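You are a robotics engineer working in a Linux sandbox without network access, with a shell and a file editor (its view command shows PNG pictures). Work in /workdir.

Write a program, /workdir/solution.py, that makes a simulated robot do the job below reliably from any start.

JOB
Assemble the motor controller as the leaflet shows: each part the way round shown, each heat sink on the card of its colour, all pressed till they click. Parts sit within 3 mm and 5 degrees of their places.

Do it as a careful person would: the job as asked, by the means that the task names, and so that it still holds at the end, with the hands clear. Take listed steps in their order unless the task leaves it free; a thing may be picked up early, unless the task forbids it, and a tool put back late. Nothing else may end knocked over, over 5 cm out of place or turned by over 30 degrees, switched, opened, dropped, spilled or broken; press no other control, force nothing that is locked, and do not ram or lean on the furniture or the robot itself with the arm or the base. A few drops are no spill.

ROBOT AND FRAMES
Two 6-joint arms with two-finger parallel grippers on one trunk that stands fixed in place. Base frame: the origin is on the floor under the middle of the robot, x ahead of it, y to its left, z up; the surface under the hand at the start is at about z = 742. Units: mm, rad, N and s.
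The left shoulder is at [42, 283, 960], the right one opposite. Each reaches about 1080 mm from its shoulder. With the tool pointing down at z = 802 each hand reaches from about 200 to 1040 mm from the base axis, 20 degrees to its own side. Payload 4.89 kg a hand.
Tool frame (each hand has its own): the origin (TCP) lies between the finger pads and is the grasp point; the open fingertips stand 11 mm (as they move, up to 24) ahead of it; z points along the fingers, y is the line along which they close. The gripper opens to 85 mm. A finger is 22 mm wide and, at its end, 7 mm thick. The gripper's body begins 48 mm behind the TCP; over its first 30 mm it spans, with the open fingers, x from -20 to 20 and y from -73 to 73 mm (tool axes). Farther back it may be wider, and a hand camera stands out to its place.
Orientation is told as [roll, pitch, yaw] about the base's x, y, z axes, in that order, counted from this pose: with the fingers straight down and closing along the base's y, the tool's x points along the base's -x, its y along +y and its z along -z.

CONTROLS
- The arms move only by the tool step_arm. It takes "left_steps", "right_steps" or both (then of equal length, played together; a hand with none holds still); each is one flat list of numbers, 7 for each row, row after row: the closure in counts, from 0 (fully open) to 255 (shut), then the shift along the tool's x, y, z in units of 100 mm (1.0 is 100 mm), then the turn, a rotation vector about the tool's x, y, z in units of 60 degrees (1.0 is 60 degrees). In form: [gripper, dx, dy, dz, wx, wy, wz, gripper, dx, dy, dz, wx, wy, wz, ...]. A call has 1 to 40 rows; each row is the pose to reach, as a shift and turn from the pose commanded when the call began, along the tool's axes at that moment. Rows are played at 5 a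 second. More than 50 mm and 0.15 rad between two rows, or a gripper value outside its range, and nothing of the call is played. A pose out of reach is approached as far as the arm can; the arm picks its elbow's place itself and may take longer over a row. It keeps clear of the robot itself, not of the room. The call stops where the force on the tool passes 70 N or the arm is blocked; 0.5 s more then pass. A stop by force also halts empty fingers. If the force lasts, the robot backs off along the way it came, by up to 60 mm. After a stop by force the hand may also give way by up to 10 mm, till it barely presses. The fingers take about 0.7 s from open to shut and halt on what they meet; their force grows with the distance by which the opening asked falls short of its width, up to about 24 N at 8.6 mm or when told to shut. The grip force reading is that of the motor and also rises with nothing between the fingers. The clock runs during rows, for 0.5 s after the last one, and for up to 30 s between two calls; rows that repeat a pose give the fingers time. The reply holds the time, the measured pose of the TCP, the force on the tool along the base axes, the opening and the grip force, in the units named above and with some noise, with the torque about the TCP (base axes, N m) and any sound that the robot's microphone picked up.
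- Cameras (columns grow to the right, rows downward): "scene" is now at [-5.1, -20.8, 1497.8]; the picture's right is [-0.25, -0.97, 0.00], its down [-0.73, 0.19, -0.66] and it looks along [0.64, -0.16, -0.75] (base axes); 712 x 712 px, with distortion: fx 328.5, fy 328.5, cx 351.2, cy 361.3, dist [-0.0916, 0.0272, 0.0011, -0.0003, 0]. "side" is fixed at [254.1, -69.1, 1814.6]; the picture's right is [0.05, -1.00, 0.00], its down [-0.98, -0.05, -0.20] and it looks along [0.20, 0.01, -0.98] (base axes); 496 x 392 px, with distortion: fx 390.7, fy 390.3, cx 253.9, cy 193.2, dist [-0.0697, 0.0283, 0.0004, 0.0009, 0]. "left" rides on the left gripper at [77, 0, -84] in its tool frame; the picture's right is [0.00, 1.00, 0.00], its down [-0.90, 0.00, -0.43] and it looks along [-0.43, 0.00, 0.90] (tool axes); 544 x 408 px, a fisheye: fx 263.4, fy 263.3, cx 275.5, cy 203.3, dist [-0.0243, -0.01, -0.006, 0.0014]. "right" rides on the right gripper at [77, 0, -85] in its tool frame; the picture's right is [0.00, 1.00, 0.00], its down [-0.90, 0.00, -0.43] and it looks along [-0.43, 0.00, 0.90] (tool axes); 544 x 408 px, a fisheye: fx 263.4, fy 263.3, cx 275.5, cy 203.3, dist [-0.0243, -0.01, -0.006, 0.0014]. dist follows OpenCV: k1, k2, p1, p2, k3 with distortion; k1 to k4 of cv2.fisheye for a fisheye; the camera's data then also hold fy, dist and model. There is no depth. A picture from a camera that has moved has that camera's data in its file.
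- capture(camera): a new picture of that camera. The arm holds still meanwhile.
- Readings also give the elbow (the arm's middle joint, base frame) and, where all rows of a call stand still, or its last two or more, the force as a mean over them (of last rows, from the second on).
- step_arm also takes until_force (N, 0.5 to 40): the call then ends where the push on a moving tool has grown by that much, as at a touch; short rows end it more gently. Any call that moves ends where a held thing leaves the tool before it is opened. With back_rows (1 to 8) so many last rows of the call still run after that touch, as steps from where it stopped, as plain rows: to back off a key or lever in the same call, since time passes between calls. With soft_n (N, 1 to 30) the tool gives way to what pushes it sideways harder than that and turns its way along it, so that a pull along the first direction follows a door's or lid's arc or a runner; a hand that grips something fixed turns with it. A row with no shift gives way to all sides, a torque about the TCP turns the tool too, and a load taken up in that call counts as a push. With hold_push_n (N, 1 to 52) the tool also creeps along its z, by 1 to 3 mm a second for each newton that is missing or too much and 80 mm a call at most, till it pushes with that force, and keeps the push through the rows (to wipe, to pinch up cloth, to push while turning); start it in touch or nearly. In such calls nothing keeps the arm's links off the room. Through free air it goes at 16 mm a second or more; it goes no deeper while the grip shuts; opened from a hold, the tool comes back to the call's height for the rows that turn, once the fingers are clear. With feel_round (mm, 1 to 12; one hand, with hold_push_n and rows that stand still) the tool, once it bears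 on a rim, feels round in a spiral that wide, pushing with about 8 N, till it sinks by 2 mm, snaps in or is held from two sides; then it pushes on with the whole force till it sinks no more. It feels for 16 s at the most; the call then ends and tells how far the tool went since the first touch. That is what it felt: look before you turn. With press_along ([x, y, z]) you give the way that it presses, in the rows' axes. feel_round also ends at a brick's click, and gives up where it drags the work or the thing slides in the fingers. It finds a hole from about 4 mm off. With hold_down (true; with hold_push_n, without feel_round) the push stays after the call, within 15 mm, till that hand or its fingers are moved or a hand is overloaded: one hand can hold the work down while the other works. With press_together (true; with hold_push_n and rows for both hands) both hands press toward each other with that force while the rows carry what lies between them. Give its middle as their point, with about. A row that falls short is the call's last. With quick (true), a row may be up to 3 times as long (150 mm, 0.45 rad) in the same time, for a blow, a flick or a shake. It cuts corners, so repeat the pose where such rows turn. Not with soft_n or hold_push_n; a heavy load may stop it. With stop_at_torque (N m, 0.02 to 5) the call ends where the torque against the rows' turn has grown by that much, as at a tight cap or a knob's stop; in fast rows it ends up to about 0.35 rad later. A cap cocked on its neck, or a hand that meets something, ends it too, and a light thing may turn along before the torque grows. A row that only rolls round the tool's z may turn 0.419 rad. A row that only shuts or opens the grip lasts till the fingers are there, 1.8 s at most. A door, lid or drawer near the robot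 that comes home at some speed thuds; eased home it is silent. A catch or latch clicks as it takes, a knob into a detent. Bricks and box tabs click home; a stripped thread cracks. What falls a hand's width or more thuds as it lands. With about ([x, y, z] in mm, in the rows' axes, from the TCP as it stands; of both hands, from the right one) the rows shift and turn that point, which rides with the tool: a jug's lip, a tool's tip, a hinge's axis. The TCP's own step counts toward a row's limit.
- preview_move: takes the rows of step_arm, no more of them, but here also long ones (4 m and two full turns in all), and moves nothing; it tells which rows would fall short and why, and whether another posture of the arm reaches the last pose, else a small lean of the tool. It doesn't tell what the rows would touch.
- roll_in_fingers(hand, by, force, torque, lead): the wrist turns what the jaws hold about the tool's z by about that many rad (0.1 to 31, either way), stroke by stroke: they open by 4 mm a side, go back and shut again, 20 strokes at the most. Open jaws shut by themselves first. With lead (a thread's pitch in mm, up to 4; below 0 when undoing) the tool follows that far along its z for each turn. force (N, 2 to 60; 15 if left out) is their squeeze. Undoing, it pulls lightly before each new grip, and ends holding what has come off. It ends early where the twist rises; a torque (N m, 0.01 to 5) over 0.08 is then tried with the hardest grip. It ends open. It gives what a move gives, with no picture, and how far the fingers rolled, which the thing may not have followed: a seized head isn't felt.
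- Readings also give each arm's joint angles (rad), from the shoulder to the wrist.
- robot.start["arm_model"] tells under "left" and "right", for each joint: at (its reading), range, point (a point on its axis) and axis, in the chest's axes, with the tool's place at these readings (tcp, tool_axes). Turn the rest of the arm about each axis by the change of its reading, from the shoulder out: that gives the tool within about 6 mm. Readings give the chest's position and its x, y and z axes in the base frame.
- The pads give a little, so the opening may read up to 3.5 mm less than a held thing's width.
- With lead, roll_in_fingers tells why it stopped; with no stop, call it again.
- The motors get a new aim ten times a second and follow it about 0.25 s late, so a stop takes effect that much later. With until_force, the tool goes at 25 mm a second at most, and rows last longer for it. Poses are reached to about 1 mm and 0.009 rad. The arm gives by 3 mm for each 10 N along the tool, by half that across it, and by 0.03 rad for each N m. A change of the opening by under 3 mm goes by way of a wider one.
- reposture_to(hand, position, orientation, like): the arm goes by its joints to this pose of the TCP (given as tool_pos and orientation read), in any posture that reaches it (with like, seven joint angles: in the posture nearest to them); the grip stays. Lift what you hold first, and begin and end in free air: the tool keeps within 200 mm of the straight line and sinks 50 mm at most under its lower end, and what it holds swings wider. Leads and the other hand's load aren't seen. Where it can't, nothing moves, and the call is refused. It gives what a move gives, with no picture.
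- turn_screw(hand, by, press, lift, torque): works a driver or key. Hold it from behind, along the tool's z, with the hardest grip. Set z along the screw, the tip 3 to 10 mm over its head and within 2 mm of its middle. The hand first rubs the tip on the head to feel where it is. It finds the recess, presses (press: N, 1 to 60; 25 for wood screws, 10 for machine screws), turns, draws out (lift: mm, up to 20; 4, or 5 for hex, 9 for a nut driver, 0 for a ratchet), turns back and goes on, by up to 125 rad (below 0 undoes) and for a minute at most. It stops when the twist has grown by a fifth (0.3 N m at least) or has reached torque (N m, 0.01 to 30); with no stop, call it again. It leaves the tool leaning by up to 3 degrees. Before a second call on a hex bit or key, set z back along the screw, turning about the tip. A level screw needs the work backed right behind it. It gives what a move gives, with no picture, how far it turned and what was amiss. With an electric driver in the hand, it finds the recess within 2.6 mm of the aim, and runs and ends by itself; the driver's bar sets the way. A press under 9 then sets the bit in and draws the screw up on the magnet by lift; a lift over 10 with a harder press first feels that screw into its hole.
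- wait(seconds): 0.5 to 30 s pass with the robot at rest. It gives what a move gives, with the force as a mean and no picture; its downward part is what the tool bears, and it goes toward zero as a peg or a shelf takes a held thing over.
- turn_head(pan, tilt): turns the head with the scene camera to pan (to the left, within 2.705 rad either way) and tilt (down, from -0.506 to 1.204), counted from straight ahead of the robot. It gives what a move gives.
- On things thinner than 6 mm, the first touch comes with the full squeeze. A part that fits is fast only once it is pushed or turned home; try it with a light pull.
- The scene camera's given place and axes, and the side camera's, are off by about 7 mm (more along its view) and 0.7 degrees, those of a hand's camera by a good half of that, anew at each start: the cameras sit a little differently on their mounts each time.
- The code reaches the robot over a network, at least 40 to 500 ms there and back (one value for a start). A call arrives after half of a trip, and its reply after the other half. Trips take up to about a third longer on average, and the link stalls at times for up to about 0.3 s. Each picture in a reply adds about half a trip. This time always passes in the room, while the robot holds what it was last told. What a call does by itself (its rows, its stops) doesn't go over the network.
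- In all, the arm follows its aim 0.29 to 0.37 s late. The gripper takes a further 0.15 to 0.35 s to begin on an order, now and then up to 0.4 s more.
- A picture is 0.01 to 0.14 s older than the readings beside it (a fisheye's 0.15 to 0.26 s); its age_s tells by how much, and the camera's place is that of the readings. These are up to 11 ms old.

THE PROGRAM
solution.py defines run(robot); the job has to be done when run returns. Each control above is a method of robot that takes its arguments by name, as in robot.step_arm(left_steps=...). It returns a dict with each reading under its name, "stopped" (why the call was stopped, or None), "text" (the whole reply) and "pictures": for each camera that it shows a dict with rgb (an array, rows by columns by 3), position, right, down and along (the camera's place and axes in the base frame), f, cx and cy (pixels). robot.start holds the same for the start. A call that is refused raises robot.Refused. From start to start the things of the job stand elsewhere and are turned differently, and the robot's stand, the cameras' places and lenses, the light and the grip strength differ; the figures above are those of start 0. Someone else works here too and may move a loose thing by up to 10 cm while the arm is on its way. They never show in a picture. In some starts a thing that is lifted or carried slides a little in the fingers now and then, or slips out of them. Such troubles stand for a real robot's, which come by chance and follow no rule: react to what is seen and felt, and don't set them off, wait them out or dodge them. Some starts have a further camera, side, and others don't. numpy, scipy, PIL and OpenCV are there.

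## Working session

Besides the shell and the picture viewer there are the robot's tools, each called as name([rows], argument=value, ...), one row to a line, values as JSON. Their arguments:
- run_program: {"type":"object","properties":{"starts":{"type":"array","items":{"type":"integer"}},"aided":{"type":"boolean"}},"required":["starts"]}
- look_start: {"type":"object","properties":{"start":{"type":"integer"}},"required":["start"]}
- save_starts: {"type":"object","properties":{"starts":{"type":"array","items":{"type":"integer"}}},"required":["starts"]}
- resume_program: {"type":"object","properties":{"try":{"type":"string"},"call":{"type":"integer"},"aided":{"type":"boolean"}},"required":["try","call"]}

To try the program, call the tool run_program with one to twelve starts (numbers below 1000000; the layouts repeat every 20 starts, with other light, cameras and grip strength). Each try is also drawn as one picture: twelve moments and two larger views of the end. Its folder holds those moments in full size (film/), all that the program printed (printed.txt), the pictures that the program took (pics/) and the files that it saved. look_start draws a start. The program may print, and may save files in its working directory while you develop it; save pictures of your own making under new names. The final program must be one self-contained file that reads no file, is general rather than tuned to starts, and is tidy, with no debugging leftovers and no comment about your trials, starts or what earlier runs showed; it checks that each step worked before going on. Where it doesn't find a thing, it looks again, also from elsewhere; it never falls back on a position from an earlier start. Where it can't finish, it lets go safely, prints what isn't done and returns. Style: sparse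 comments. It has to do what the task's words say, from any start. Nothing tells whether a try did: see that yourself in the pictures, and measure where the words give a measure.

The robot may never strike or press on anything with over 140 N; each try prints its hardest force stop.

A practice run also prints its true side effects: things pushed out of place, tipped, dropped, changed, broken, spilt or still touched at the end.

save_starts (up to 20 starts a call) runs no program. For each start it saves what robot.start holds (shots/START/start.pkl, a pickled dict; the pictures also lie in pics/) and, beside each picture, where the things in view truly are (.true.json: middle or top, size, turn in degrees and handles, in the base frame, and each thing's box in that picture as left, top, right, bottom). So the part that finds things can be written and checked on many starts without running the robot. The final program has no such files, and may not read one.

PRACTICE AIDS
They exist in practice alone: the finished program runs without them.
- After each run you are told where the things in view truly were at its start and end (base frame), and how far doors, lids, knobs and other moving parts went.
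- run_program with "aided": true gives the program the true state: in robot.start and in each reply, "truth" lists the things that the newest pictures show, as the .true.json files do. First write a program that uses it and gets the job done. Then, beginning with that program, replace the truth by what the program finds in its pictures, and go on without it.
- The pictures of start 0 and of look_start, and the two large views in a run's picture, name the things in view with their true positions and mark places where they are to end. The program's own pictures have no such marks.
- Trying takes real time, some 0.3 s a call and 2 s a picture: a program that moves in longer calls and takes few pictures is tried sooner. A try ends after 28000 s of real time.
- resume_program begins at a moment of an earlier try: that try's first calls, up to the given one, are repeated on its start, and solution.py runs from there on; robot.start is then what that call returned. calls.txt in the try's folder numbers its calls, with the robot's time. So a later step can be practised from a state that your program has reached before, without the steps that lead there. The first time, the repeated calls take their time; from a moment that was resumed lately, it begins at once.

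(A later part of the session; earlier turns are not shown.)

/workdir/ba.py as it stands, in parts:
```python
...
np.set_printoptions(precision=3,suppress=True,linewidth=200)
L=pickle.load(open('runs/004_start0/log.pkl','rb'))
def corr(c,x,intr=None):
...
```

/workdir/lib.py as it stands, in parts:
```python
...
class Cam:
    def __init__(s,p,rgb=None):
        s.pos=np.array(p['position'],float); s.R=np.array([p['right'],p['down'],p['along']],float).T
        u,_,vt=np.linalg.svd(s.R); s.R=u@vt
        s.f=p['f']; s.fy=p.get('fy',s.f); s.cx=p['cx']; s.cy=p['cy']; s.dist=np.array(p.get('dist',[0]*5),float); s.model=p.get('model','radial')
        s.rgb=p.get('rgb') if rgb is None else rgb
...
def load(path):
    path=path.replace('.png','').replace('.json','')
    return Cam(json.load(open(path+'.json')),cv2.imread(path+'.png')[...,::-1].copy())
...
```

```bash
mkdir -p /workdir/src; cd /workdir; cat > src/a_geom.py <<'E'
import cv2
import numpy as np
from scipy.spatial.transform import Rotation

UP = np.array([0.0, 0.0, 1.0])
TOOL_DOWN = np.diag([-1.0, 1.0, -1.0])


def frame(turn=np.eye(3), place=(0, 0, 0)):
    T = np.eye(4)
    T[:3, :3] = turn
    T[:3, 3] = place
    return T


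def shift(x=0.0, y=0.0, z=0.0):
    return frame(place=(x, y, z))


def spin(axis, degrees):
    return frame(Rotation.from_euler(axis, degrees, degrees=True).as_matrix())


def twist(x):
    return frame(Rotation.from_rotvec(x[3:6]).as_matrix(), x[:3])


def inv(T):
    return frame(T[:3, :3].T, -T[:3, :3].T @ T[:3, 3])


def apply(T, points):
    return np.asarray(points, float) @ T[:3, :3].T + T[:3, 3]


def unit(v):
    return v / (np.linalg.norm(v, axis=-1, keepdims=True) + 1e-12)


def rotvec(T):
    return Rotation.from_matrix(T[:3, :3]).as_rotvec()


def angle(T):
    return np.degrees(np.linalg.norm(rotvec(T)))


def heading(T):
    return np.degrees(np.arctan2(T[1, 0], T[0, 0]))


def wrap(degrees):
    return (degrees + 180) % 360 - 180


def tool(place, yaw=0.0, pitch=0.0):
    return shift(*place) @ spin("z", yaw) @ spin("y", pitch) @ frame(TOOL_DOWN)


class Picture:
    """A camera picture with its lens model and its pose in the base frame."""

    def __init__(self, data, pose=None):
        self.rgb = np.asarray(data["rgb"], np.float32)
        self.focal = np.array([data["f"], data.get("fy", data["f"])])
        self.centre = np.array([data["cx"], data["cy"]])
        self.dist = np.append(np.asarray(data.get("dist", []), float), np.zeros(5))[:5]
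        self.fisheye = data.get("model") == "fisheye"
        axes = np.array([data["right"], data["down"], data["along"]], float).T
        self.pose = frame(Rotation.from_matrix(axes).as_matrix(), data["position"]) if pose is None else pose
        self.blinds = []

    @property
    def eye(self):
        return self.pose[:3, 3]

    def lens(self, q):
        k = self.dist
        if self.fisheye:
            r = np.hypot(q[..., 0], q[..., 1]) + 1e-9
            a = np.arctan2(r, q[..., 2])
            s = a * a
            xy = q[..., :2] * (a * (1 + s * (k[0] + s * (k[1] + s * (k[2] + s * k[3])))) / r)[..., None]
        else:
            xy = np.clip(q[..., :2] / np.maximum(q[..., 2:], 1e-3), -2, 2)
            s = (xy ** 2).sum(-1)
            xy = xy * (1 + s * (k[0] + s * (k[1] + s * k[4])))[..., None]
        return xy * self.focal + self.centre

    def project(self, points):
        return self.lens(apply(inv(self.pose), points))

    def inside(self, uv, margin=3):
        h, w = self.rgb.shape[:2]
        ok = (uv[..., 0] > margin) & (uv[..., 0] < w - margin) & (uv[..., 1] > margin) & (uv[..., 1] < h - margin)
        if self.fisheye:
            ok &= np.linalg.norm(uv - self.centre, axis=-1) < 0.97 * self.focal[0]
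        return ok

    def sees(self, points):
        """Which points lie in the picture and are not behind the gripper."""
        flat = np.reshape(points, (-1, 3))
        ok = self.inside(self.project(flat))
        for shape, pose in self.blinds:
            back = inv(pose)
            eye = apply(back, self.eye)
            ok[ok] = shape.cast(eye, apply(back, flat[ok]) - eye)[0] > 1
        return ok.reshape(np.shape(points)[:-1])

    def sample(self, uv):
        uv = uv.astype(np.float32)
        return cv2.remap(self.rgb, uv[..., 0], uv[..., 1], cv2.INTER_CUBIC, borderMode=cv2.BORDER_REPLICATE)


def box(size, z, colour, at=(0, 0), bevel=0.0, drum=False, sharp=True):
    """A block (or an upright drum) of a shape; z is its foot and top."""
    return ((*at, (z[0] + z[1]) / 2), (size[0] / 2, size[1] / 2, (z[1] - z[0]) / 2), colour, bevel, drum, sharp)


class Shape:
    """A solid made of blocks and drums, with points along its edges."""

    def __init__(self, pieces, spacing=1.5):
        self.pieces = pieces
        self.mid, self.half, self.colour, self.bevel, self.drum, self.sharp = map(np.array, zip(*pieces))
        self.low, self.high = (self.mid - self.half).min(0), (self.mid + self.half).max(0)
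        self.centre, self.size = (self.low + self.high) / 2, self.high - self.low
        signs = np.array([[x, y, z] for x in (-1, 1) for y in (-1, 1) for z in (-1, 1)])
        self.corners = (self.mid[:, None] + self.half[:, None] * signs).reshape(-1, 3)
        rows = [row for i in np.flatnonzero(self.sharp) for row in self._edges(i, spacing)]
        if rows:
            self.point, self.along, self.face1, self.face2, self.owner, self.crease = map(np.array, zip(*rows))

    def _edges(self, i, spacing):
        mid, half, eye = self.mid[i], self.half[i], np.eye(3)

        def stations(h):
            n = int((2 * h - 1.0) / spacing + 0.6)
            return (np.arange(n) - (n - 1) / 2) * spacing

        if self.drum[i]:
            n = max(8, int(2 * np.pi * half[0] / spacing))
            for a in np.arange(n) * 2 * np.pi / n:
                out, before, after = (np.array([np.cos(b), np.sin(b), 0]) for b in (a, a - np.pi / n, a + np.pi / n))
                for s in (-1, 1):
                    yield mid + out * half[0] + s * UP * half[2], np.cross(UP, out), out, s * UP, i, True
                for t in stations(half[2]):
                    yield mid + out * half[0] + t * UP, UP, before, after, i, False
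            return
        for a, b, c in ((0, 1, 2), (1, 2, 0), (2, 0, 1)):
            for sb in (-1, 1):
                for sc in (-1, 1) if half[2] > 0.1 or a == 1 else (1,) if a == 0 else ():
                    if half[2] <= 0.1 and a == 1 and sb < 0:
                        continue
                    for t in stations(half[a]):
                        place = mid + eye[a] * t + eye[b] * half[b] * sb + eye[c] * half[c] * sc
                        yield place, eye[a], eye[b] * sb, eye[c] * sc, i, True

    def cast(self, eye, rays):
        """First hit of each ray: its length in rays (inf for none), the piece and the face's axis."""
        rays = np.where(np.abs(rays) < 1e-6, 1e-6, rays).astype(np.float32)
        step = 1 / rays.T
        best = np.full(len(rays), np.inf, np.float32)
        piece = np.full(len(rays), -1)
        axis = np.zeros(len(rays), int)
        for i, (mid, half) in enumerate(zip((self.mid - eye).astype(np.float32), self.half.astype(np.float32))):
            middle, spread = mid[:, None] * step, half[:, None] * np.abs(step)
            if self.drum[i]:
                flat = (rays[:, :2] ** 2).sum(1)
                middle[:2] = rays[:, :2] @ mid[:2] / flat
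                room = half[0] ** 2 - (rays[:, 0] * mid[1] - rays[:, 1] * mid[0]) ** 2 / flat
                spread[:2] = np.sign(room) * np.sqrt(np.abs(room) / flat)
            enter = middle - spread
            near = enter.max(0)
            hit = np.flatnonzero((near < (middle + spread).min(0)) & (near < best) & (near > 0))
            best[hit], piece[hit], axis[hit] = near[hit], i, enter[:, hit].argmax(0)
        return best, piece, axis

    def shade(self, piece, axis, pose, ground):
        light = 0.62 + 0.38 * np.abs(pose[2, :3])
        return np.where((piece >= 0)[:, None], self.colour[piece] * light[axis][:, None], ground)

    def outline(self, picture, pose, ground=None):
        """The edge points that the picture should show, their directions and the colour step across them."""
        eye = apply(inv(pose), picture.eye)
        sight = unit(self.point - eye)
        front1, front2 = (sight * self.face1).sum(1) < 0, (sight * self.face2).sum(1) < 0
        keep = np.flatnonzero((front1 != front2) | (front1 & self.crease))
        point, along, sight, rim = self.point[keep], self.along[keep], sight[keep], (front1 != front2)[keep]
        out = self.face1[keep] + self.face2[keep]
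        across = unit(np.cross(sight, along))
        flip = np.where((across * out).sum(1) < 0, -1, 1)[:, None]
        across, along = across * flip, along * flip
        point = point + self.bevel[self.owner[keep]][:, None] * (np.where(rim[:, None], across, unit(out)) - out)
        gap = 0.3 + 0.4 * self.bevel[self.owner[keep]][:, None]
        reach = np.linalg.norm(point - eye, axis=1)
        (t1, piece1, axis1), (t2, piece2, axis2) = (self.cast(eye, point + s * gap * across - eye) for s in (-1, 1))
        back = np.full(3, np.nan) if ground is None else ground
        step = self.shade(piece2, axis2, pose, back) - self.shade(piece1, axis1, pose, back)
        ok = (piece1 == self.owner[keep]) & ((1 - np.minimum(t1, t2)) * reach < 2.5)
        ok &= ~(np.abs(step).max(1) < 12) & (np.abs((sight * along).sum(1)) < 0.9)
        ok &= picture.sees(apply(pose, point))
        return point[ok], along[ok], across[ok], step[ok]


def find_edges(picture, shape, pose, reach, ground=None):
    """Search across each edge of the shape; gives model points, picture points, normals and weights."""
    point, along, across, step = shape.outline(picture, pose, ground)
    if len(point) < 4:
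        return point, np.zeros((len(point), 2)), np.zeros((len(point), 2)), np.zeros(len(point))
    uv = picture.project(apply(pose, point))
    tangent = unit(picture.project(apply(pose, point + 0.1 * along)) - uv)
    normal = tangent[:, ::-1] * [1, -1]
    normal *= np.sign(((picture.project(apply(pose, point + 0.1 * across)) - uv) * normal).sum(1))[:, None]
    offsets = np.arange(-2 * reach - 4, 2 * reach + 5) / 2
    line = uv[:, None] + offsets[:, None] * normal[:, None]
    profile = sum(picture.sample(line + t * tangent[:, None]) for t in (-1, 0, 1)) / 3
    slope = (profile[:, 3:-1] - profile[:, 1:-3]) / 2 + (profile[:, 4:] - profile[:, :-4]) / 4
    contrast = np.linalg.norm(slope, axis=2)
    known = np.nan_to_num(np.linalg.norm(step, axis=1)) > 70
    agree = (slope * unit(np.nan_to_num(step))[:, None]).sum(2) / (contrast + 1e-6)
    contrast = contrast * np.where(known[:, None], np.clip(0.5 + agree, 0.05, 1), 1)
    left, middle, right = contrast[:, :-2], contrast[:, 1:-1], contrast[:, 2:]
    offsets = offsets[3:-3]
    merit = np.where((middle >= left) & (middle > right), np.sqrt(middle), 0) * np.exp(-(offsets / (1.3 * reach)) ** 2)
    pick = np.arange(len(point)), merit.argmax(1)
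    left, middle, right = left[pick], middle[pick], right[pick]
    found = offsets[pick[1]] + 0.25 * np.clip((right - left) / (2 * middle - left - right + 1e-6), -1, 1)
    weight = np.where(merit[pick] > 0, np.clip((middle - 4) / 25, 0, 1), 0)
    return point, uv + found[:, None] * normal, normal, weight


def solve(misfit, x, sigma, scale, rounds=4):
    """Robust Gauss-Newton; misfit gives residuals and weights, sigma is the prior spread about zero."""
    x, sigma = np.array(x, float), np.asarray(sigma, float)
    steps = np.minimum(sigma, 1) * 1e-3
    for _ in range(rounds):
        r, weight = misfit(x)
        J = np.stack([(misfit(x + d)[0] - r) / h for d, h in zip(np.diag(steps), steps)], 1)
        weight = weight / (1 + (r / scale) ** 2) ** 2
        x -= np.linalg.solve(J.T @ (J * weight[:, None]) + np.diag(sigma ** -2.0), J.T @ (weight * r) + x / sigma ** 2)
    return x


def edge_gaps(picture, pose, edges):
    point, uv, normal, _ = edges
    return ((picture.project(apply(pose, point)) - uv) * normal).sum(1)


def refine(pictures, shape, pose, sigma, axes=np.eye(4), reaches=(4, 3, 2, 1.5), ground=None, start=None):
    """Fit a shape's pose to edges. It may shift and turn about its middle, along the given axes, by about sigma."""
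    pivot = frame(axes[:3, :3], apply(pose, shape.centre))
    local = inv(pivot) @ pose
    x = np.zeros(6) if start is None else np.array(start, float)
    sigma = np.maximum(sigma, 1e-4)

    def placed(x):
        return pivot @ twist(x) @ local

    def misfit(x):
        return np.concatenate([edge_gaps(p, placed(x), e) for p, e in zip(pictures, edges)]), weight

    for reach in reaches:
        edges = [find_edges(p, shape, placed(x), reach, ground) for p in pictures]
        weight = np.concatenate([e[3] for e in edges])
        if weight.sum() < 4:
            return placed(x), 0.0
        x = solve(misfit, x, sigma, 0.6 * reach, 3)
    return placed(x), float(np.mean(np.minimum(2 * weight, 1) * (np.abs(misfit(x)[0]) < 0.8)))
E
cat > dv.py <<'E'
import glob,pickle,sys,json,time
import numpy as np, cv2
np.set_printoptions(precision=2,suppress=True,linewidth=200)
for f in sorted(glob.glob('/workdir/src/[a-y]_*.py')): exec(compile(open(f).read(),f,'exec'))
def save(name,rgb): cv2.imwrite(name,np.ascontiguousarray(np.clip(rgb,0,255).astype(np.uint8)[...,::-1]))
def grid(ims,n):
    ims=list(ims)
    while len(ims)%n: ims.append(np.zeros_like(ims[0]))
    return np.vstack([np.hstack(ims[i:i+n]) for i in range(0,len(ims),n)])
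def reading(r,h): return frame(Rotation.from_euler('xyz',r[h+'_orientation']).as_matrix()@TOOL_DOWN,r[h+'_tool_pos'])
MOUNT=frame(Rotation.from_matrix(np.array([[0,1,0],[-.9026,0,-.4305],[-.4305,0,.9026]]).T).as_matrix(),[77,0,-85])
X0={'right':np.array([1.533,-3.507,5.814,-6.691e-3,-3.24e-3,-2.363e-3]),'left':np.array([-1.496,-0.52,1.836,3.219e-3,-0.553e-3,2.236e-3])}
def logpic(d,X=X0):
    h=d['hand']; return Picture(d['pic'],reading(d['last'],h)@MOUNT@twist(X[h]))
def overlay(pic,shape,pose,half=30,n=400,P=None,ground=None,up=None):
    P=apply(pose,shape.centre) if P is None else P
    d=unit(P-pic.eye); up=-pic.pose[:3,1]*-1 if up is None else up
    ex=unit(np.cross(d,up)); ey=np.cross(d,ex); s=2*half/n
    j,i=np.meshgrid(np.arange(n)-(n-1)/2,np.arange(n)-(n-1)/2)
    im=np.clip(pic.sample(pic.project(P+s*(j[...,None]*ex+i[...,None]*ey))),0,255).astype(np.uint8).copy()
    if shape is not None:
        q=apply(pose,shape.outline(pic,pose,ground)[0])-pic.eye
        q=q/(q@d)[:,None]*np.linalg.norm(P-pic.eye)
        for a,b in zip(q@ex/s+(n-1)/2,q@ey/s+(n-1)/2): cv2.circle(im,(int(a*16),int(b*16)),14,(255,0,255) if im[int(np.clip(b,0,n-1)),int(np.clip(a,0,n-1)),1]>120 else (255,255,0),-1,cv2.LINE_AA,4)
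    return im
E
cat > fitboard.py <<'E'
from dv import *
from scipy.optimize import least_squares
PCB=(50,135,80);DARK=(50,50,52);GREEN=(60,190,85);ORANGE=(235,120,35);CREAM=(235,232,215);STEEL=(190,190,185)
P=dict(tv=58,tw=24.4,td=13.4,th=8,ou=76,ow=18.4,cv=12,c1v=28.5,c1w=25.4,c1d=8.6,c2v=-4.5,c2w=17.4,ch=7,lv=12,lw=24,ld=14,ru=54,rv1=20,rv2=-16,rv3=-52,rw=25,rd=19,rh=8,
 fu=98,fv1=20,fv2=-12,fw=24,fd=9,fh=8,pu=-88,pv=-50,pg=7.62,pw=42.5,pd=5.4,ph=7,du=-34,dv1=-39,dv2=-60,dw1=14,dw2=24,dd=7,dh=7,k1u=12,k1v=-50,k2u=98,k2v=-48,kw=12,kh=7,ksh=20,tu=-90,cu=-90,flv=10.5,flw=16,fld=6)
def board(p):
    g=type('G',(),p); b=[box((240,150),(-1.6,0),PCB)]
    for i,c in enumerate(((215,70,70),(125,65,165),(50,95,190))):
        b+=[box((g.tw,g.td),(0,g.th),GREEN,(g.tu+48*i,g.tv)),box((g.c1w,g.c1d),(0,g.ch),DARK,(g.cu+48*i,g.c1v)),box((g.c2w,g.c1d),(0,g.ch),DARK,(g.cu+48*i,g.c2v)),box((g.lw,g.ld),(0,.1),c,(g.cu+48*i,g.lv))]
    b+=[box((g.ow,g.td),(0,g.th),ORANGE,(g.ou,g.tv))]
    b+=[box((g.rw,g.rd),(0,g.rh),CREAM,(g.ru,v)) for v in (g.rv1,g.rv2,g.rv3)]
    b+=[box((g.fw,g.fd),(0,g.fh),DARK,(g.fu,v)) for v in (g.fv1,g.fv2)]
    b+=[box((g.flw,g.fld),(0,.1),c,(g.fu,g.flv-32*i)) for i,c in enumerate(((200,60,55),(235,205,50)))]
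    b+=[box((g.pw,g.pd),(0,g.ph),DARK,(g.pu,g.pv+s*g.pg)) for s in (-1,1)]
    b+=[box((g.dw1,g.dd),(0,g.dh),DARK,(g.du,g.dv1)),box((g.dw2,g.dd),(0,g.dh),DARK,(g.du,g.dv2))]
    for u,v in ((g.k1u,g.k1v),(g.k2u,g.k2v)): b+=[box((g.kw,g.kw),(0,g.kh),STEEL,(u,v)),box((6,6),(g.kh,g.ksh),STEEL,(u,v),drum=True)]
    return b
def fitdims(make,P,pics,poses,reaches,free,sig=(.5,.5,.5,.003,.003,.003),spacing=1.5,verbose=True):
    poses=list(poses)
    for reach in reaches:
        S=Shape(make(P),spacing)
        poses=[refine([p],S,T,sig,reaches=(reach,))[0] for p,T in zip(pics,poses)]
        E=[find_edges(p,S,T,reach) for p,T in zip(pics,poses)]
        own=[S.owner[np.argmin(((e[0][:,None]-S.point[None])**2).sum(-1),1)] for e in E]
        rel=[(e[0]-S.mid[o])/S.half[o] for e,o in zip(E,own)]
        w=np.concatenate([e[3] for e in E])
        def misfit(x):
            Q=dict(P); Q.update({k:P[k]+d for k,d in zip(free,x)}); pc=make(Q); mid=np.array([a[0] for a in pc]); half=np.array([a[1] for a in pc])
            return np.concatenate([edge_gaps(p,T,(mid[o]+r*half[o],)+e[1:]) for p,T,e,o,r in zip(pics,poses,E,own,rel)]),w
        x=solve(misfit,np.zeros(len(free)),np.ones(len(free))*2,.5*reach,3)
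        P=dict(P); P.update({k:P[k]+d for k,d in zip(free,x)})
    if verbose: print({k:round(float(P[k]),2) for k in free},np.median(abs(misfit(x)[0][w>.5])))
    return P,poses
if __name__=='__main__':
    L=pickle.load(open('runs/004_start0/log.pkl','rb'))
    pics=[logpic(d) for d in L if d['tag'] in('cal','board')]
    T=shift(565,-149.9,764)@spin('z',-90.1)
    t=time.time(); P,poses=fitdims(board,P,pics,[T]*len(pics),(3,3,2,2,1.5,1.5),list(P),spacing=2.5); print(time.time()-t)
    for T in poses: print(T[:3,3],np.degrees(rotvec(T@spin('z',90))))
    S=Shape(board(P),2.5)
    save('v/a.png',np.hstack([overlay(pics[k],S,poses[k],75,900,P=apply(poses[k],c)) for k,c in ((5,(-60,0,0)),(7,(60,0,0)))]))
E
python3 fitboard.py
```

```text
{'tv': 58.02, 'tw': 24.27, 'td': 13.26, 'th': 8.9, 'ou': 76.08, 'ow': 18.26, 'cv': 12.0, 'c1v': 27.96, 'c1w': 24.91, 'c1d': 8.89, 'c2v': -4.02, 'c2w': 16.93, 'ch': 8.47, 'lv': 11.76, 'lw': 24.17, 'ld': 13.75, 'ru': 54.08, 'rv1': 19.99, 'rv2': -16.11, 'rv3': -52.11, 'rw': 24.32, 'rd': 18.34, 'rh': 8.91, 'fu': 98.1, 'fv1': 19.95, 'fv2': -12.07, 'fw': 23.93, 'fd': 9.04, 'fh': 8.78, 'pu': -88.15, 'pv': -49.11, 'pg': 7.61, 'pw': 42.05, 'pd': 3.9, 'ph': 8.47, 'du': -34.05, 'dv1': -38.64, 'dv2': -59.64, 'dw1': 13.91, 'dw2': 23.92, 'dd': 4.89, 'dh': 8.57, 'k1u': 12.03, 'k1v': -50.12, 'k2u': 98.07, 'k2v': -48.06, 'kw': 12.19, 'kh': 6.86, 'ksh': 16.88, 'tu': -90.06, 'cu': -90.05, 'flv': 11.56, 'flw': 16.33, 'fld': 6.82} 0.15462148078621452
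20.91413450241089
[ 565.19 -149.93  763.33] [ 0.05  0.01 -0.02]
[ 565.09 -150.06  763.34] [-0.18 -0.02 -0.16]
[ 565.04 -149.99  763.2 ] [-0.03 -0.03 -0.08]
[ 565.2  -150.03  763.36] [-0.01  0.11 -0.08]
[ 565.14 -150.09  763.25] [ 0.05  0.06 -0.13]
[ 565.41 -149.97  763.13] [-0.06 -0.15 -0.03]
[ 565.06 -150.14  763.63] [-0.14 -0.05  0.07]
[ 565.13 -150.15  763.12] [-0.15 -0.07 -0.21]
[ 564.96 -150.15  763.22] [-0.06  0.14 -0.06]
[ 565.01 -150.07  763.13] [-0.08  0.   -0.11]
[ 565.17 -149.97  763.36] [-0.08  0.08 -0.05]
[ 564.82 -149.84  763.28] [ 0.07  0.02 -0.08]
[ 564.99 -149.83  763.36] [ 0.03  0.11 -0.07]
[ 565.2  -150.15  763.48] [-0.04 -0.05 -0.05]
[ 565.29 -150.    763.44] [ 0.01 -0.07 -0.14]
[ 565.23 -150.09  763.34] [-0.11 -0.11 -0.08]
[ 565.23 -150.    763.56] [-0.06 -0.04 -0.09]
[ 565.08 -150.01  763.32] [-0.13 -0.2  -0.11]
[ 565.24 -150.12  763.19] [-0.15 -0.03 -0.16]
[ 565.06 -150.42  763.38] [-0.07  0.18 -0.08]
[ 565.14 -149.84  763.41] [-0.02 -0.17 -0.02]
```

View /workdir/v/a.png

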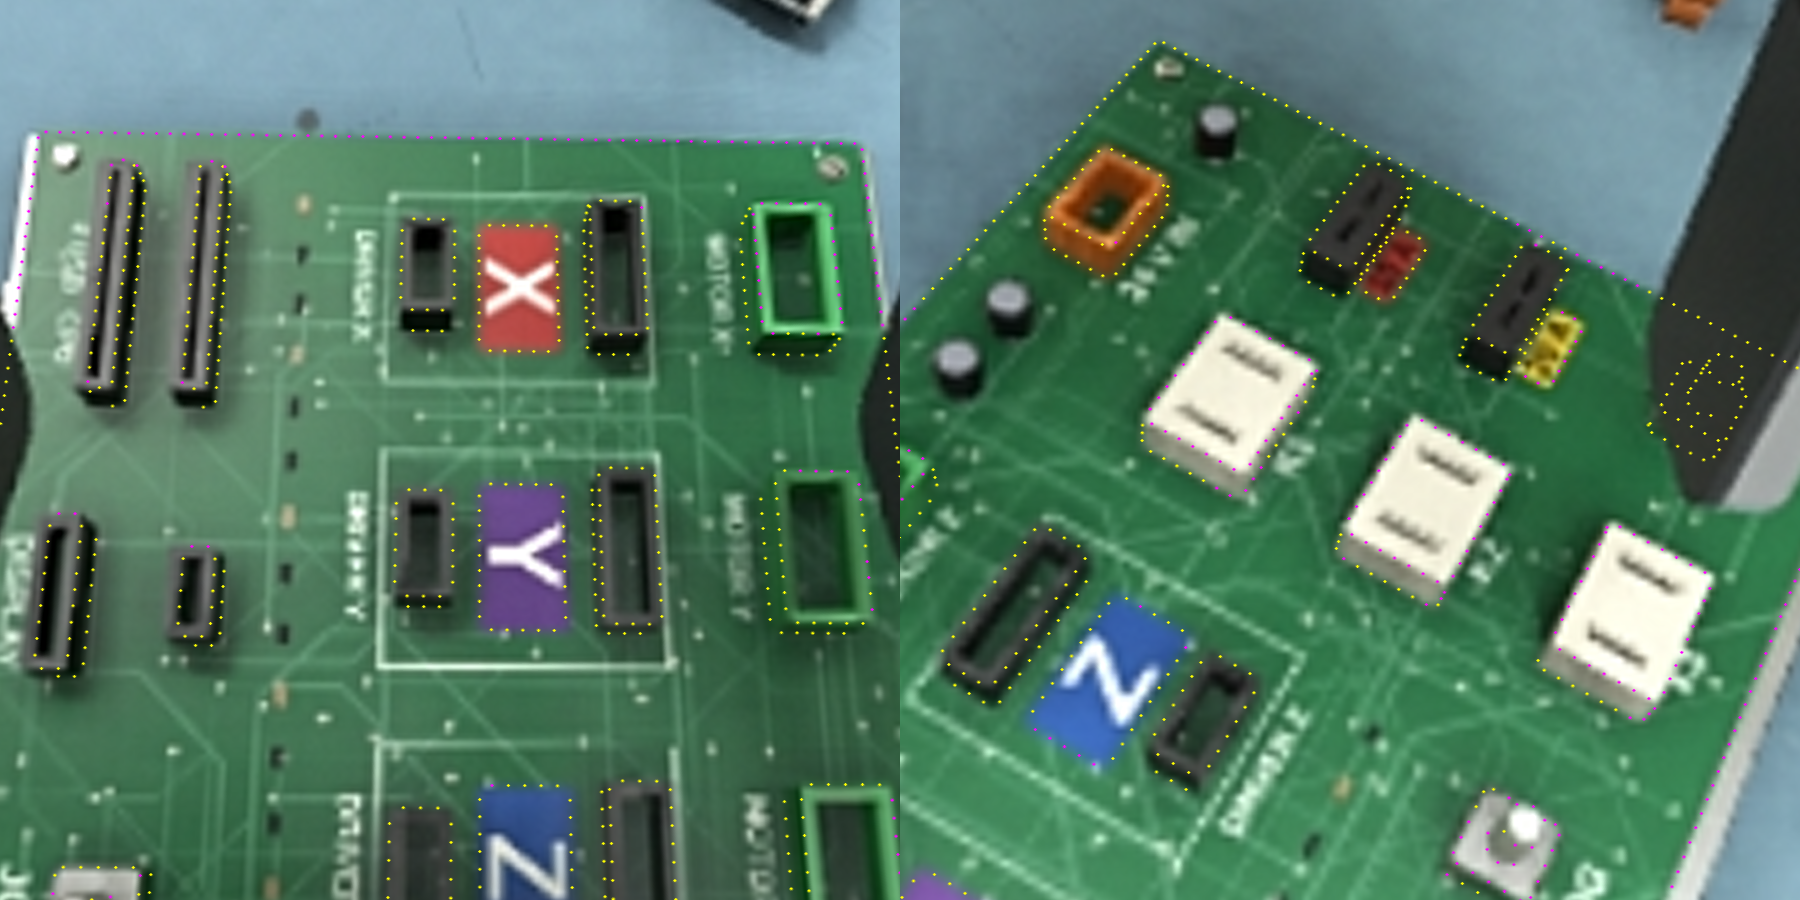

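```bash
cd /workdir; cat > fitparts.py <<'E'
from fitboard import *
def G(p): return type('G',(),p)
GOLD=(200,165,80);WHITE=(232,232,225);YELLOW=(235,200,45);TEAL=(25,150,150);BLUE=(35,75,170);RED=(190,40,40)
def terminal(c,n):
    def f(p):
        g=G(p); return [box((g.w,g.d),(g.z0,g.z1),c,bevel=.8),box((g.pw,g.pd),(0,g.z0),c,bevel=.3)]+[box((g.hw,g.hd),(g.z1,g.z1+.1),DARK,((i-(n-1)/2)*g.hp,0)) for i in range(n)]
    return f
def card(p):
    g=G(p); return [box((34,44),(g.z0,g.z1),BLUE),box((g.w1,g.d1),(0,g.z0),DARK,(0,16)),box((g.w2,g.d1),(0,g.z0),DARK,(0,-16)),box((g.cw,g.cd),(g.z1,g.cz),DARK,(0,g.cv),bevel=.3),
      box((g.yw,g.yw),(g.z1,g.yz),YELLOW,(g.yu,g.yv),bevel=.4)]+[box((g.kd,g.kd),(g.z1,g.kz),DARK,(s*g.ku,g.kv),drum=True) for s in(-1,1)]+[box((g.kt,g.kt),(g.kz,g.kz+.1),WHITE,(s*g.ku,g.kv),drum=True) for s in(-1,1)]
def sink(p):
    g=G(p); return [box((30,20),(g.z0,g.z1),RED)]+[box((30,g.sk),(0,g.z0),RED,(0,s*(10-g.sk/2))) for s in(-1,1)]+[box((g.ft,g.fd),(g.z1,g.z2),RED,((i-3.5)*g.fp,0)) for i in range(8)]
def relay(p):
    g=G(p); return [box((g.w,g.d),(g.z0,g.z1),DARK,bevel=1)]+[box((g.bt,g.bw),(0,g.z0),GOLD,(s*g.bu,0)) for s in(-1,1)]
def cpu(p):
    g=G(p); return [box((g.l,18),(g.z0,g.z1),TEAL),box((g.ul,g.uw),(g.z1,g.uz),STEEL,(g.uu,0),bevel=.6),box((g.bl,g.bw),(g.z1,g.bz),WHITE,(g.bu,0)),box((8,8),(g.z1,g.z1+1),DARK,(g.cu,0),drum=True,sharp=False)]+[box((g.sl,2.5),(g.sz,g.z0),DARK,(0,s*7.62)) for s in(-1,1)]+[box((g.pl,.7),(0,g.sz),GOLD,(0,s*7.62)) for s in(-1,1)]
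def display(p):
    g=G(p); return [box((g.w,g.d),(g.z0,g.z1),WHITE),box((g.sw,g.sd),(g.z1,g.sz),DARK,(0,g.sv)),box((g.ow,g.od),(g.z1,g.oz),ORANGE,(0,g.ov)),box((g.w1,g.pd),(0,g.z0),DARK,(0,g.v1)),box((g.w2,g.pd),(0,g.z0),DARK,(0,g.v2))]
def knob(p):
    g=G(p); return [box((g.d,g.d),(0,g.h),STEEL,drum=True)]
def fuse(p):
    g=G(p); return [box((g.w,g.t),(g.z0,g.z1),YELLOW,bevel=.4),box((g.hw,g.ht),(g.z1,g.z2),YELLOW,bevel=.3)]+[box((g.bw,.7),(0,g.z0),STEEL,(s*g.bu,0)) for s in(-1,1)]
def on(x,y,yaw): return shift(x,y,742)@spin('z',yaw)
M={'green':(terminal(GREEN,4),dict(w=22,d=13,z0=8,z1=21,pw=20,pd=9,hw=3,hd=4,hp=5),on(445,-81,51)),
'orange':(terminal(ORANGE,2),dict(w=16,d=13,z0=8,z1=21,pw=14,pd=9,hw=3,hd=4,hp=7),on(558,-371,103)),
'card':(card,dict(z0=8.5,z1=10.1,w1=21,w2=13,d1=5,cw=30,cd=16,cz=13,cv=2,yw=7,yz=14,yu=8,yv=-17,kd=5,kz=16,ku=9,kv=18,kt=4),on(377,-42,-62)),
'sink':(sink,dict(z0=3,z1=5.5,sk=1.6,ft=1.2,fd=20,z2=16,fp=4.1),on(421,-173,-33)),
'relay':(relay,dict(w=22,d=16,z0=8,z1=28,bt=1.2,bw=10,bu=7),on(447,-243,-28)),
'cpu':(cpu,dict(l=45,z0=8.5,z1=10.1,ul=8,uw=8,uz=14,uu=-19,bl=3.5,bw=5,bz=12,bu=13,cu=2,sl=38,sz=6,pl=36.2),on(475,100,-152)),
'display':(display,dict(w=28,d=28,z0=8,z1=9.6,sw=26.5,sd=19,sz=12,sv=-1.5,ow=12,od=3,oz=10.5,ov=-12.5,w1=10,w2=20,pd=2.5,v1=10.5,v2=-10.5),on(635.4,26.6,58)),
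'knob':(knob,dict(d=18,h=16),on(394.4,-225,0)),
'fuse':(fuse,dict(w=18.5,t=4,z0=6.5,z1=17,z2=19,hw=19,ht=5,bw=5.2,bu=4.7),shift(582,105,744.3)@spin('z',123)@spin('x',87)@shift(0,0,-9.5))}
def gripper(w):
    t=float(np.interp(w,[0,8.8,18.4,32.4,45.5,64.9,85.1],[24,24.3,24.3,23.3,21.7,17.7,10.9]))
    return Shape([box((22,7.5),(t-38,t),DARK,(0,s*(w/2+3.75)),sharp=False) for s in(-1,1)]+[box((16,8),(t-60,t-6),DARK,(0,s*(w/2+11)),sharp=False) for s in(-1,1)])
L=pickle.load(open('runs/005_start0/log.pkl','rb'))
ims=[]
for nm,(make,P,T) in M.items():
    ds=[d for d in L if d['tag'].startswith(nm+'_')]; del ds[3]
    pics=[logpic(d) for d in ds]; tools=[reading(d['last'],'right') for d in ds]
    for p,d,t in zip(pics,ds,tools): p.blinds=[(gripper(d['last']['right_width']),t)]
    S=Shape(make(P),1.)
    T,q=refine(pics[:2],S,T,[2,2,.3,.003,.003,.05],reaches=(5,4,3,2))
    H=inv(tools[1])@T; H[1,3]-=apply(H,S.centre)[1]
    poses=[T,T]+[t@H for t in tools[2:]]
    poses=[refine([p],S,T,[1,1,1,.005,.005,.005],reaches=(4,3))[0] for p,T in zip(pics,poses)]
    print(nm,end=' '); P,poses=fitdims(make,P,pics,poses,(3,3,2,2,1.5,1.5),list(P),sig=(.1,.1,.1,.001,.001,.001),spacing=1.)
    print('   ',[(inv(t)@T)[:3,3].round(1).tolist() for t,T in zip(tools[1:],poses[1:])],poses[0][:3,3])
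    S=Shape(make(P),1.)
    ims.append(np.hstack([overlay(pics[k],S,poses[k],max(S.size)*.65+3,300) for k in (1,2,3,4,5,6)]))
save('v/a.png',np.vstack(ims[:5])); save('v/b.png',np.vstack(ims[5:]))
E
python3 fitparts.py
```

```text
green {'w': 21.51, 'd': 13.11, 'z0': 7.99, 'z1': 21.04, 'pw': 19.93, 'pd': 9.01, 'hw': 3.09, 'hd': 3.97, 'hp': 5.03} 0.2402341946130003
    [[-0.4, -0.2, 35.4], [-1.7, 0.1, 35.8], [-0.4, 0.2, 34.9], [-0.2, -0.1, 34.9], [0.1, 0.8, 35.2], [-0.6, 0.4, 34.8]] [444.96 -81.06 741.59]
orange {'w': 15.78, 'd': 13.06, 'z0': 7.96, 'z1': 20.97, 'pw': 14.17, 'pd': 8.93, 'hw': 3.06, 'hd': 3.97, 'hp': 6.92} 0.24351810130452137
    [[-0.5, -0.2, 35.2], [-0.7, 0.3, 35.5], [0.7, 0.3, 35.4], [0.3, -0.3, 35.2], [0.4, 1.7, 36.3], [-0.3, 0.0, 35.5]] [ 557.89 -371.48  742.12]
card {'z0': 8.44, 'z1': 10.3, 'w1': 20.73, 'w2': 12.88, 'd1': 4.32, 'cw': 33.0, 'cd': 17.37, 'cz': 12.95, 'cv': 1.05, 'yw': 7.48, 'yz': 12.55, 'yu': 8.13, 'yv': -16.95, 'kd': 5.94, 'kz': 16.0, 'ku': 9.09, 'kv': 17.74, 'kt': 5.17} 0.34230810734820477
    [[-0.3, -0.6, 26.1], [0.1, 0.2, 26.3], [0.9, 0.4, 24.7], [1.0, 0.6, 26.3], [0.5, -0.6, 25.8], [1.2, 0.4, 25.9]] [377.36 -41.97 740.2 ]
sink {'z0': 3.03, 'z1': 5.22, 'sk': 1.32, 'ft': 1.19, 'fd': 20.06, 'z2': 16.24, 'fp': 4.11} 0.33345327756698984
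    [[-0.0, 0.7, 30.5], [-1.2, 0.2, 31.5], [-0.9, 0.2, 31.6], [-0.2, 1.1, 31.3], [-0.9, -0.7, 30.7], [-1.3, 0.3, 31.6]] [ 421.32 -172.45  741.69]
relay {'w': 21.79, 'd': 15.83, 'z0': 7.99, 'z1': 28.11, 'bt': 1.05, 'bw': 10.12, 'bu': 7.02} 0.21356366987306696
    [[-0.7, -0.3, 38.3], [-1.0, 0.3, 38.6], [-0.4, 0.2, 38.6], [-0.0, 0.6, 38.5], [-0.6, -1.9, 37.6], [-1.2, 0.3, 37.8]] [ 447.24 -242.53  741.06]
cpu {'l': 44.57, 'z0': 8.5, 'z1': 10.2, 'ul': 8.7, 'uw': 7.81, 'uz': 14.08, 'uu': -19.13, 'bl': 3.17, 'bw': 5.21, 'bz': 11.8, 'bu': 14.24, 'cu': 2.0, 'sl': 38.46, 'sz': 5.98, 'pl': 36.96} 0.2486090452003014
    [[-0.4, 0.6, 27.7], [-0.6, 0.2, 28.2], [0.5, -0.1, 27.5], [0.3, -0.0, 27.7], [0.3, -0.8, 26.8], [0.3, 0.2, 27.1]] [474.72 100.12 740.81]
display {'w': 27.63, 'd': 27.93, 'z0': 7.86, 'z1': 9.65, 'sw': 26.51, 'sd': 19.28, 'sz': 12.07, 'sv': -2.21, 'ow': 12.2, 'od': 2.48, 'oz': 10.81, 'ov': -11.47, 'w1': 10.09, 'w2': 19.71, 'pd': 2.39, 'v1': 10.43, 'v2': -10.63} 0.3273295380894271
    [[-0.2, -0.1, 26.3], [0.5, 0.1, 24.5], [0.1, 0.6, 27.2], [-1.1, 0.1, 27.3], [-0.8, -0.8, 26.6], [-1.4, 0.2, 26.5]] [635.52  26.12 740.41]
knob {'d': 17.76, 'h': 16.07} 0.18369150515606208
    [[1.2, -0.7, 34.0], [0.9, 0.2, 33.8], [1.8, 0.4, 32.9], [1.4, 0.2, 33.0], [1.5, -1.7, 32.3], [0.6, 0.5, 32.5]] [ 393.07 -225.95  741.03]
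fuse {'w': 18.52, 't': 3.68, 'z0': 6.28, 'z1': 17.29, 'z2': 18.88, 'hw': 18.74, 'ht': 4.94, 'bw': 4.92, 'bu': 4.7} 0.3531892992607669
    [[10.0, -0.1, 24.1], [9.2, -0.1, 24.3], [9.6, 0.3, 23.8], [10.4, -0.1, 23.7], [10.2, -0.6, 24.0], [9.3, 0.1, 23.4]] [574.19 100.27 743.16]
```

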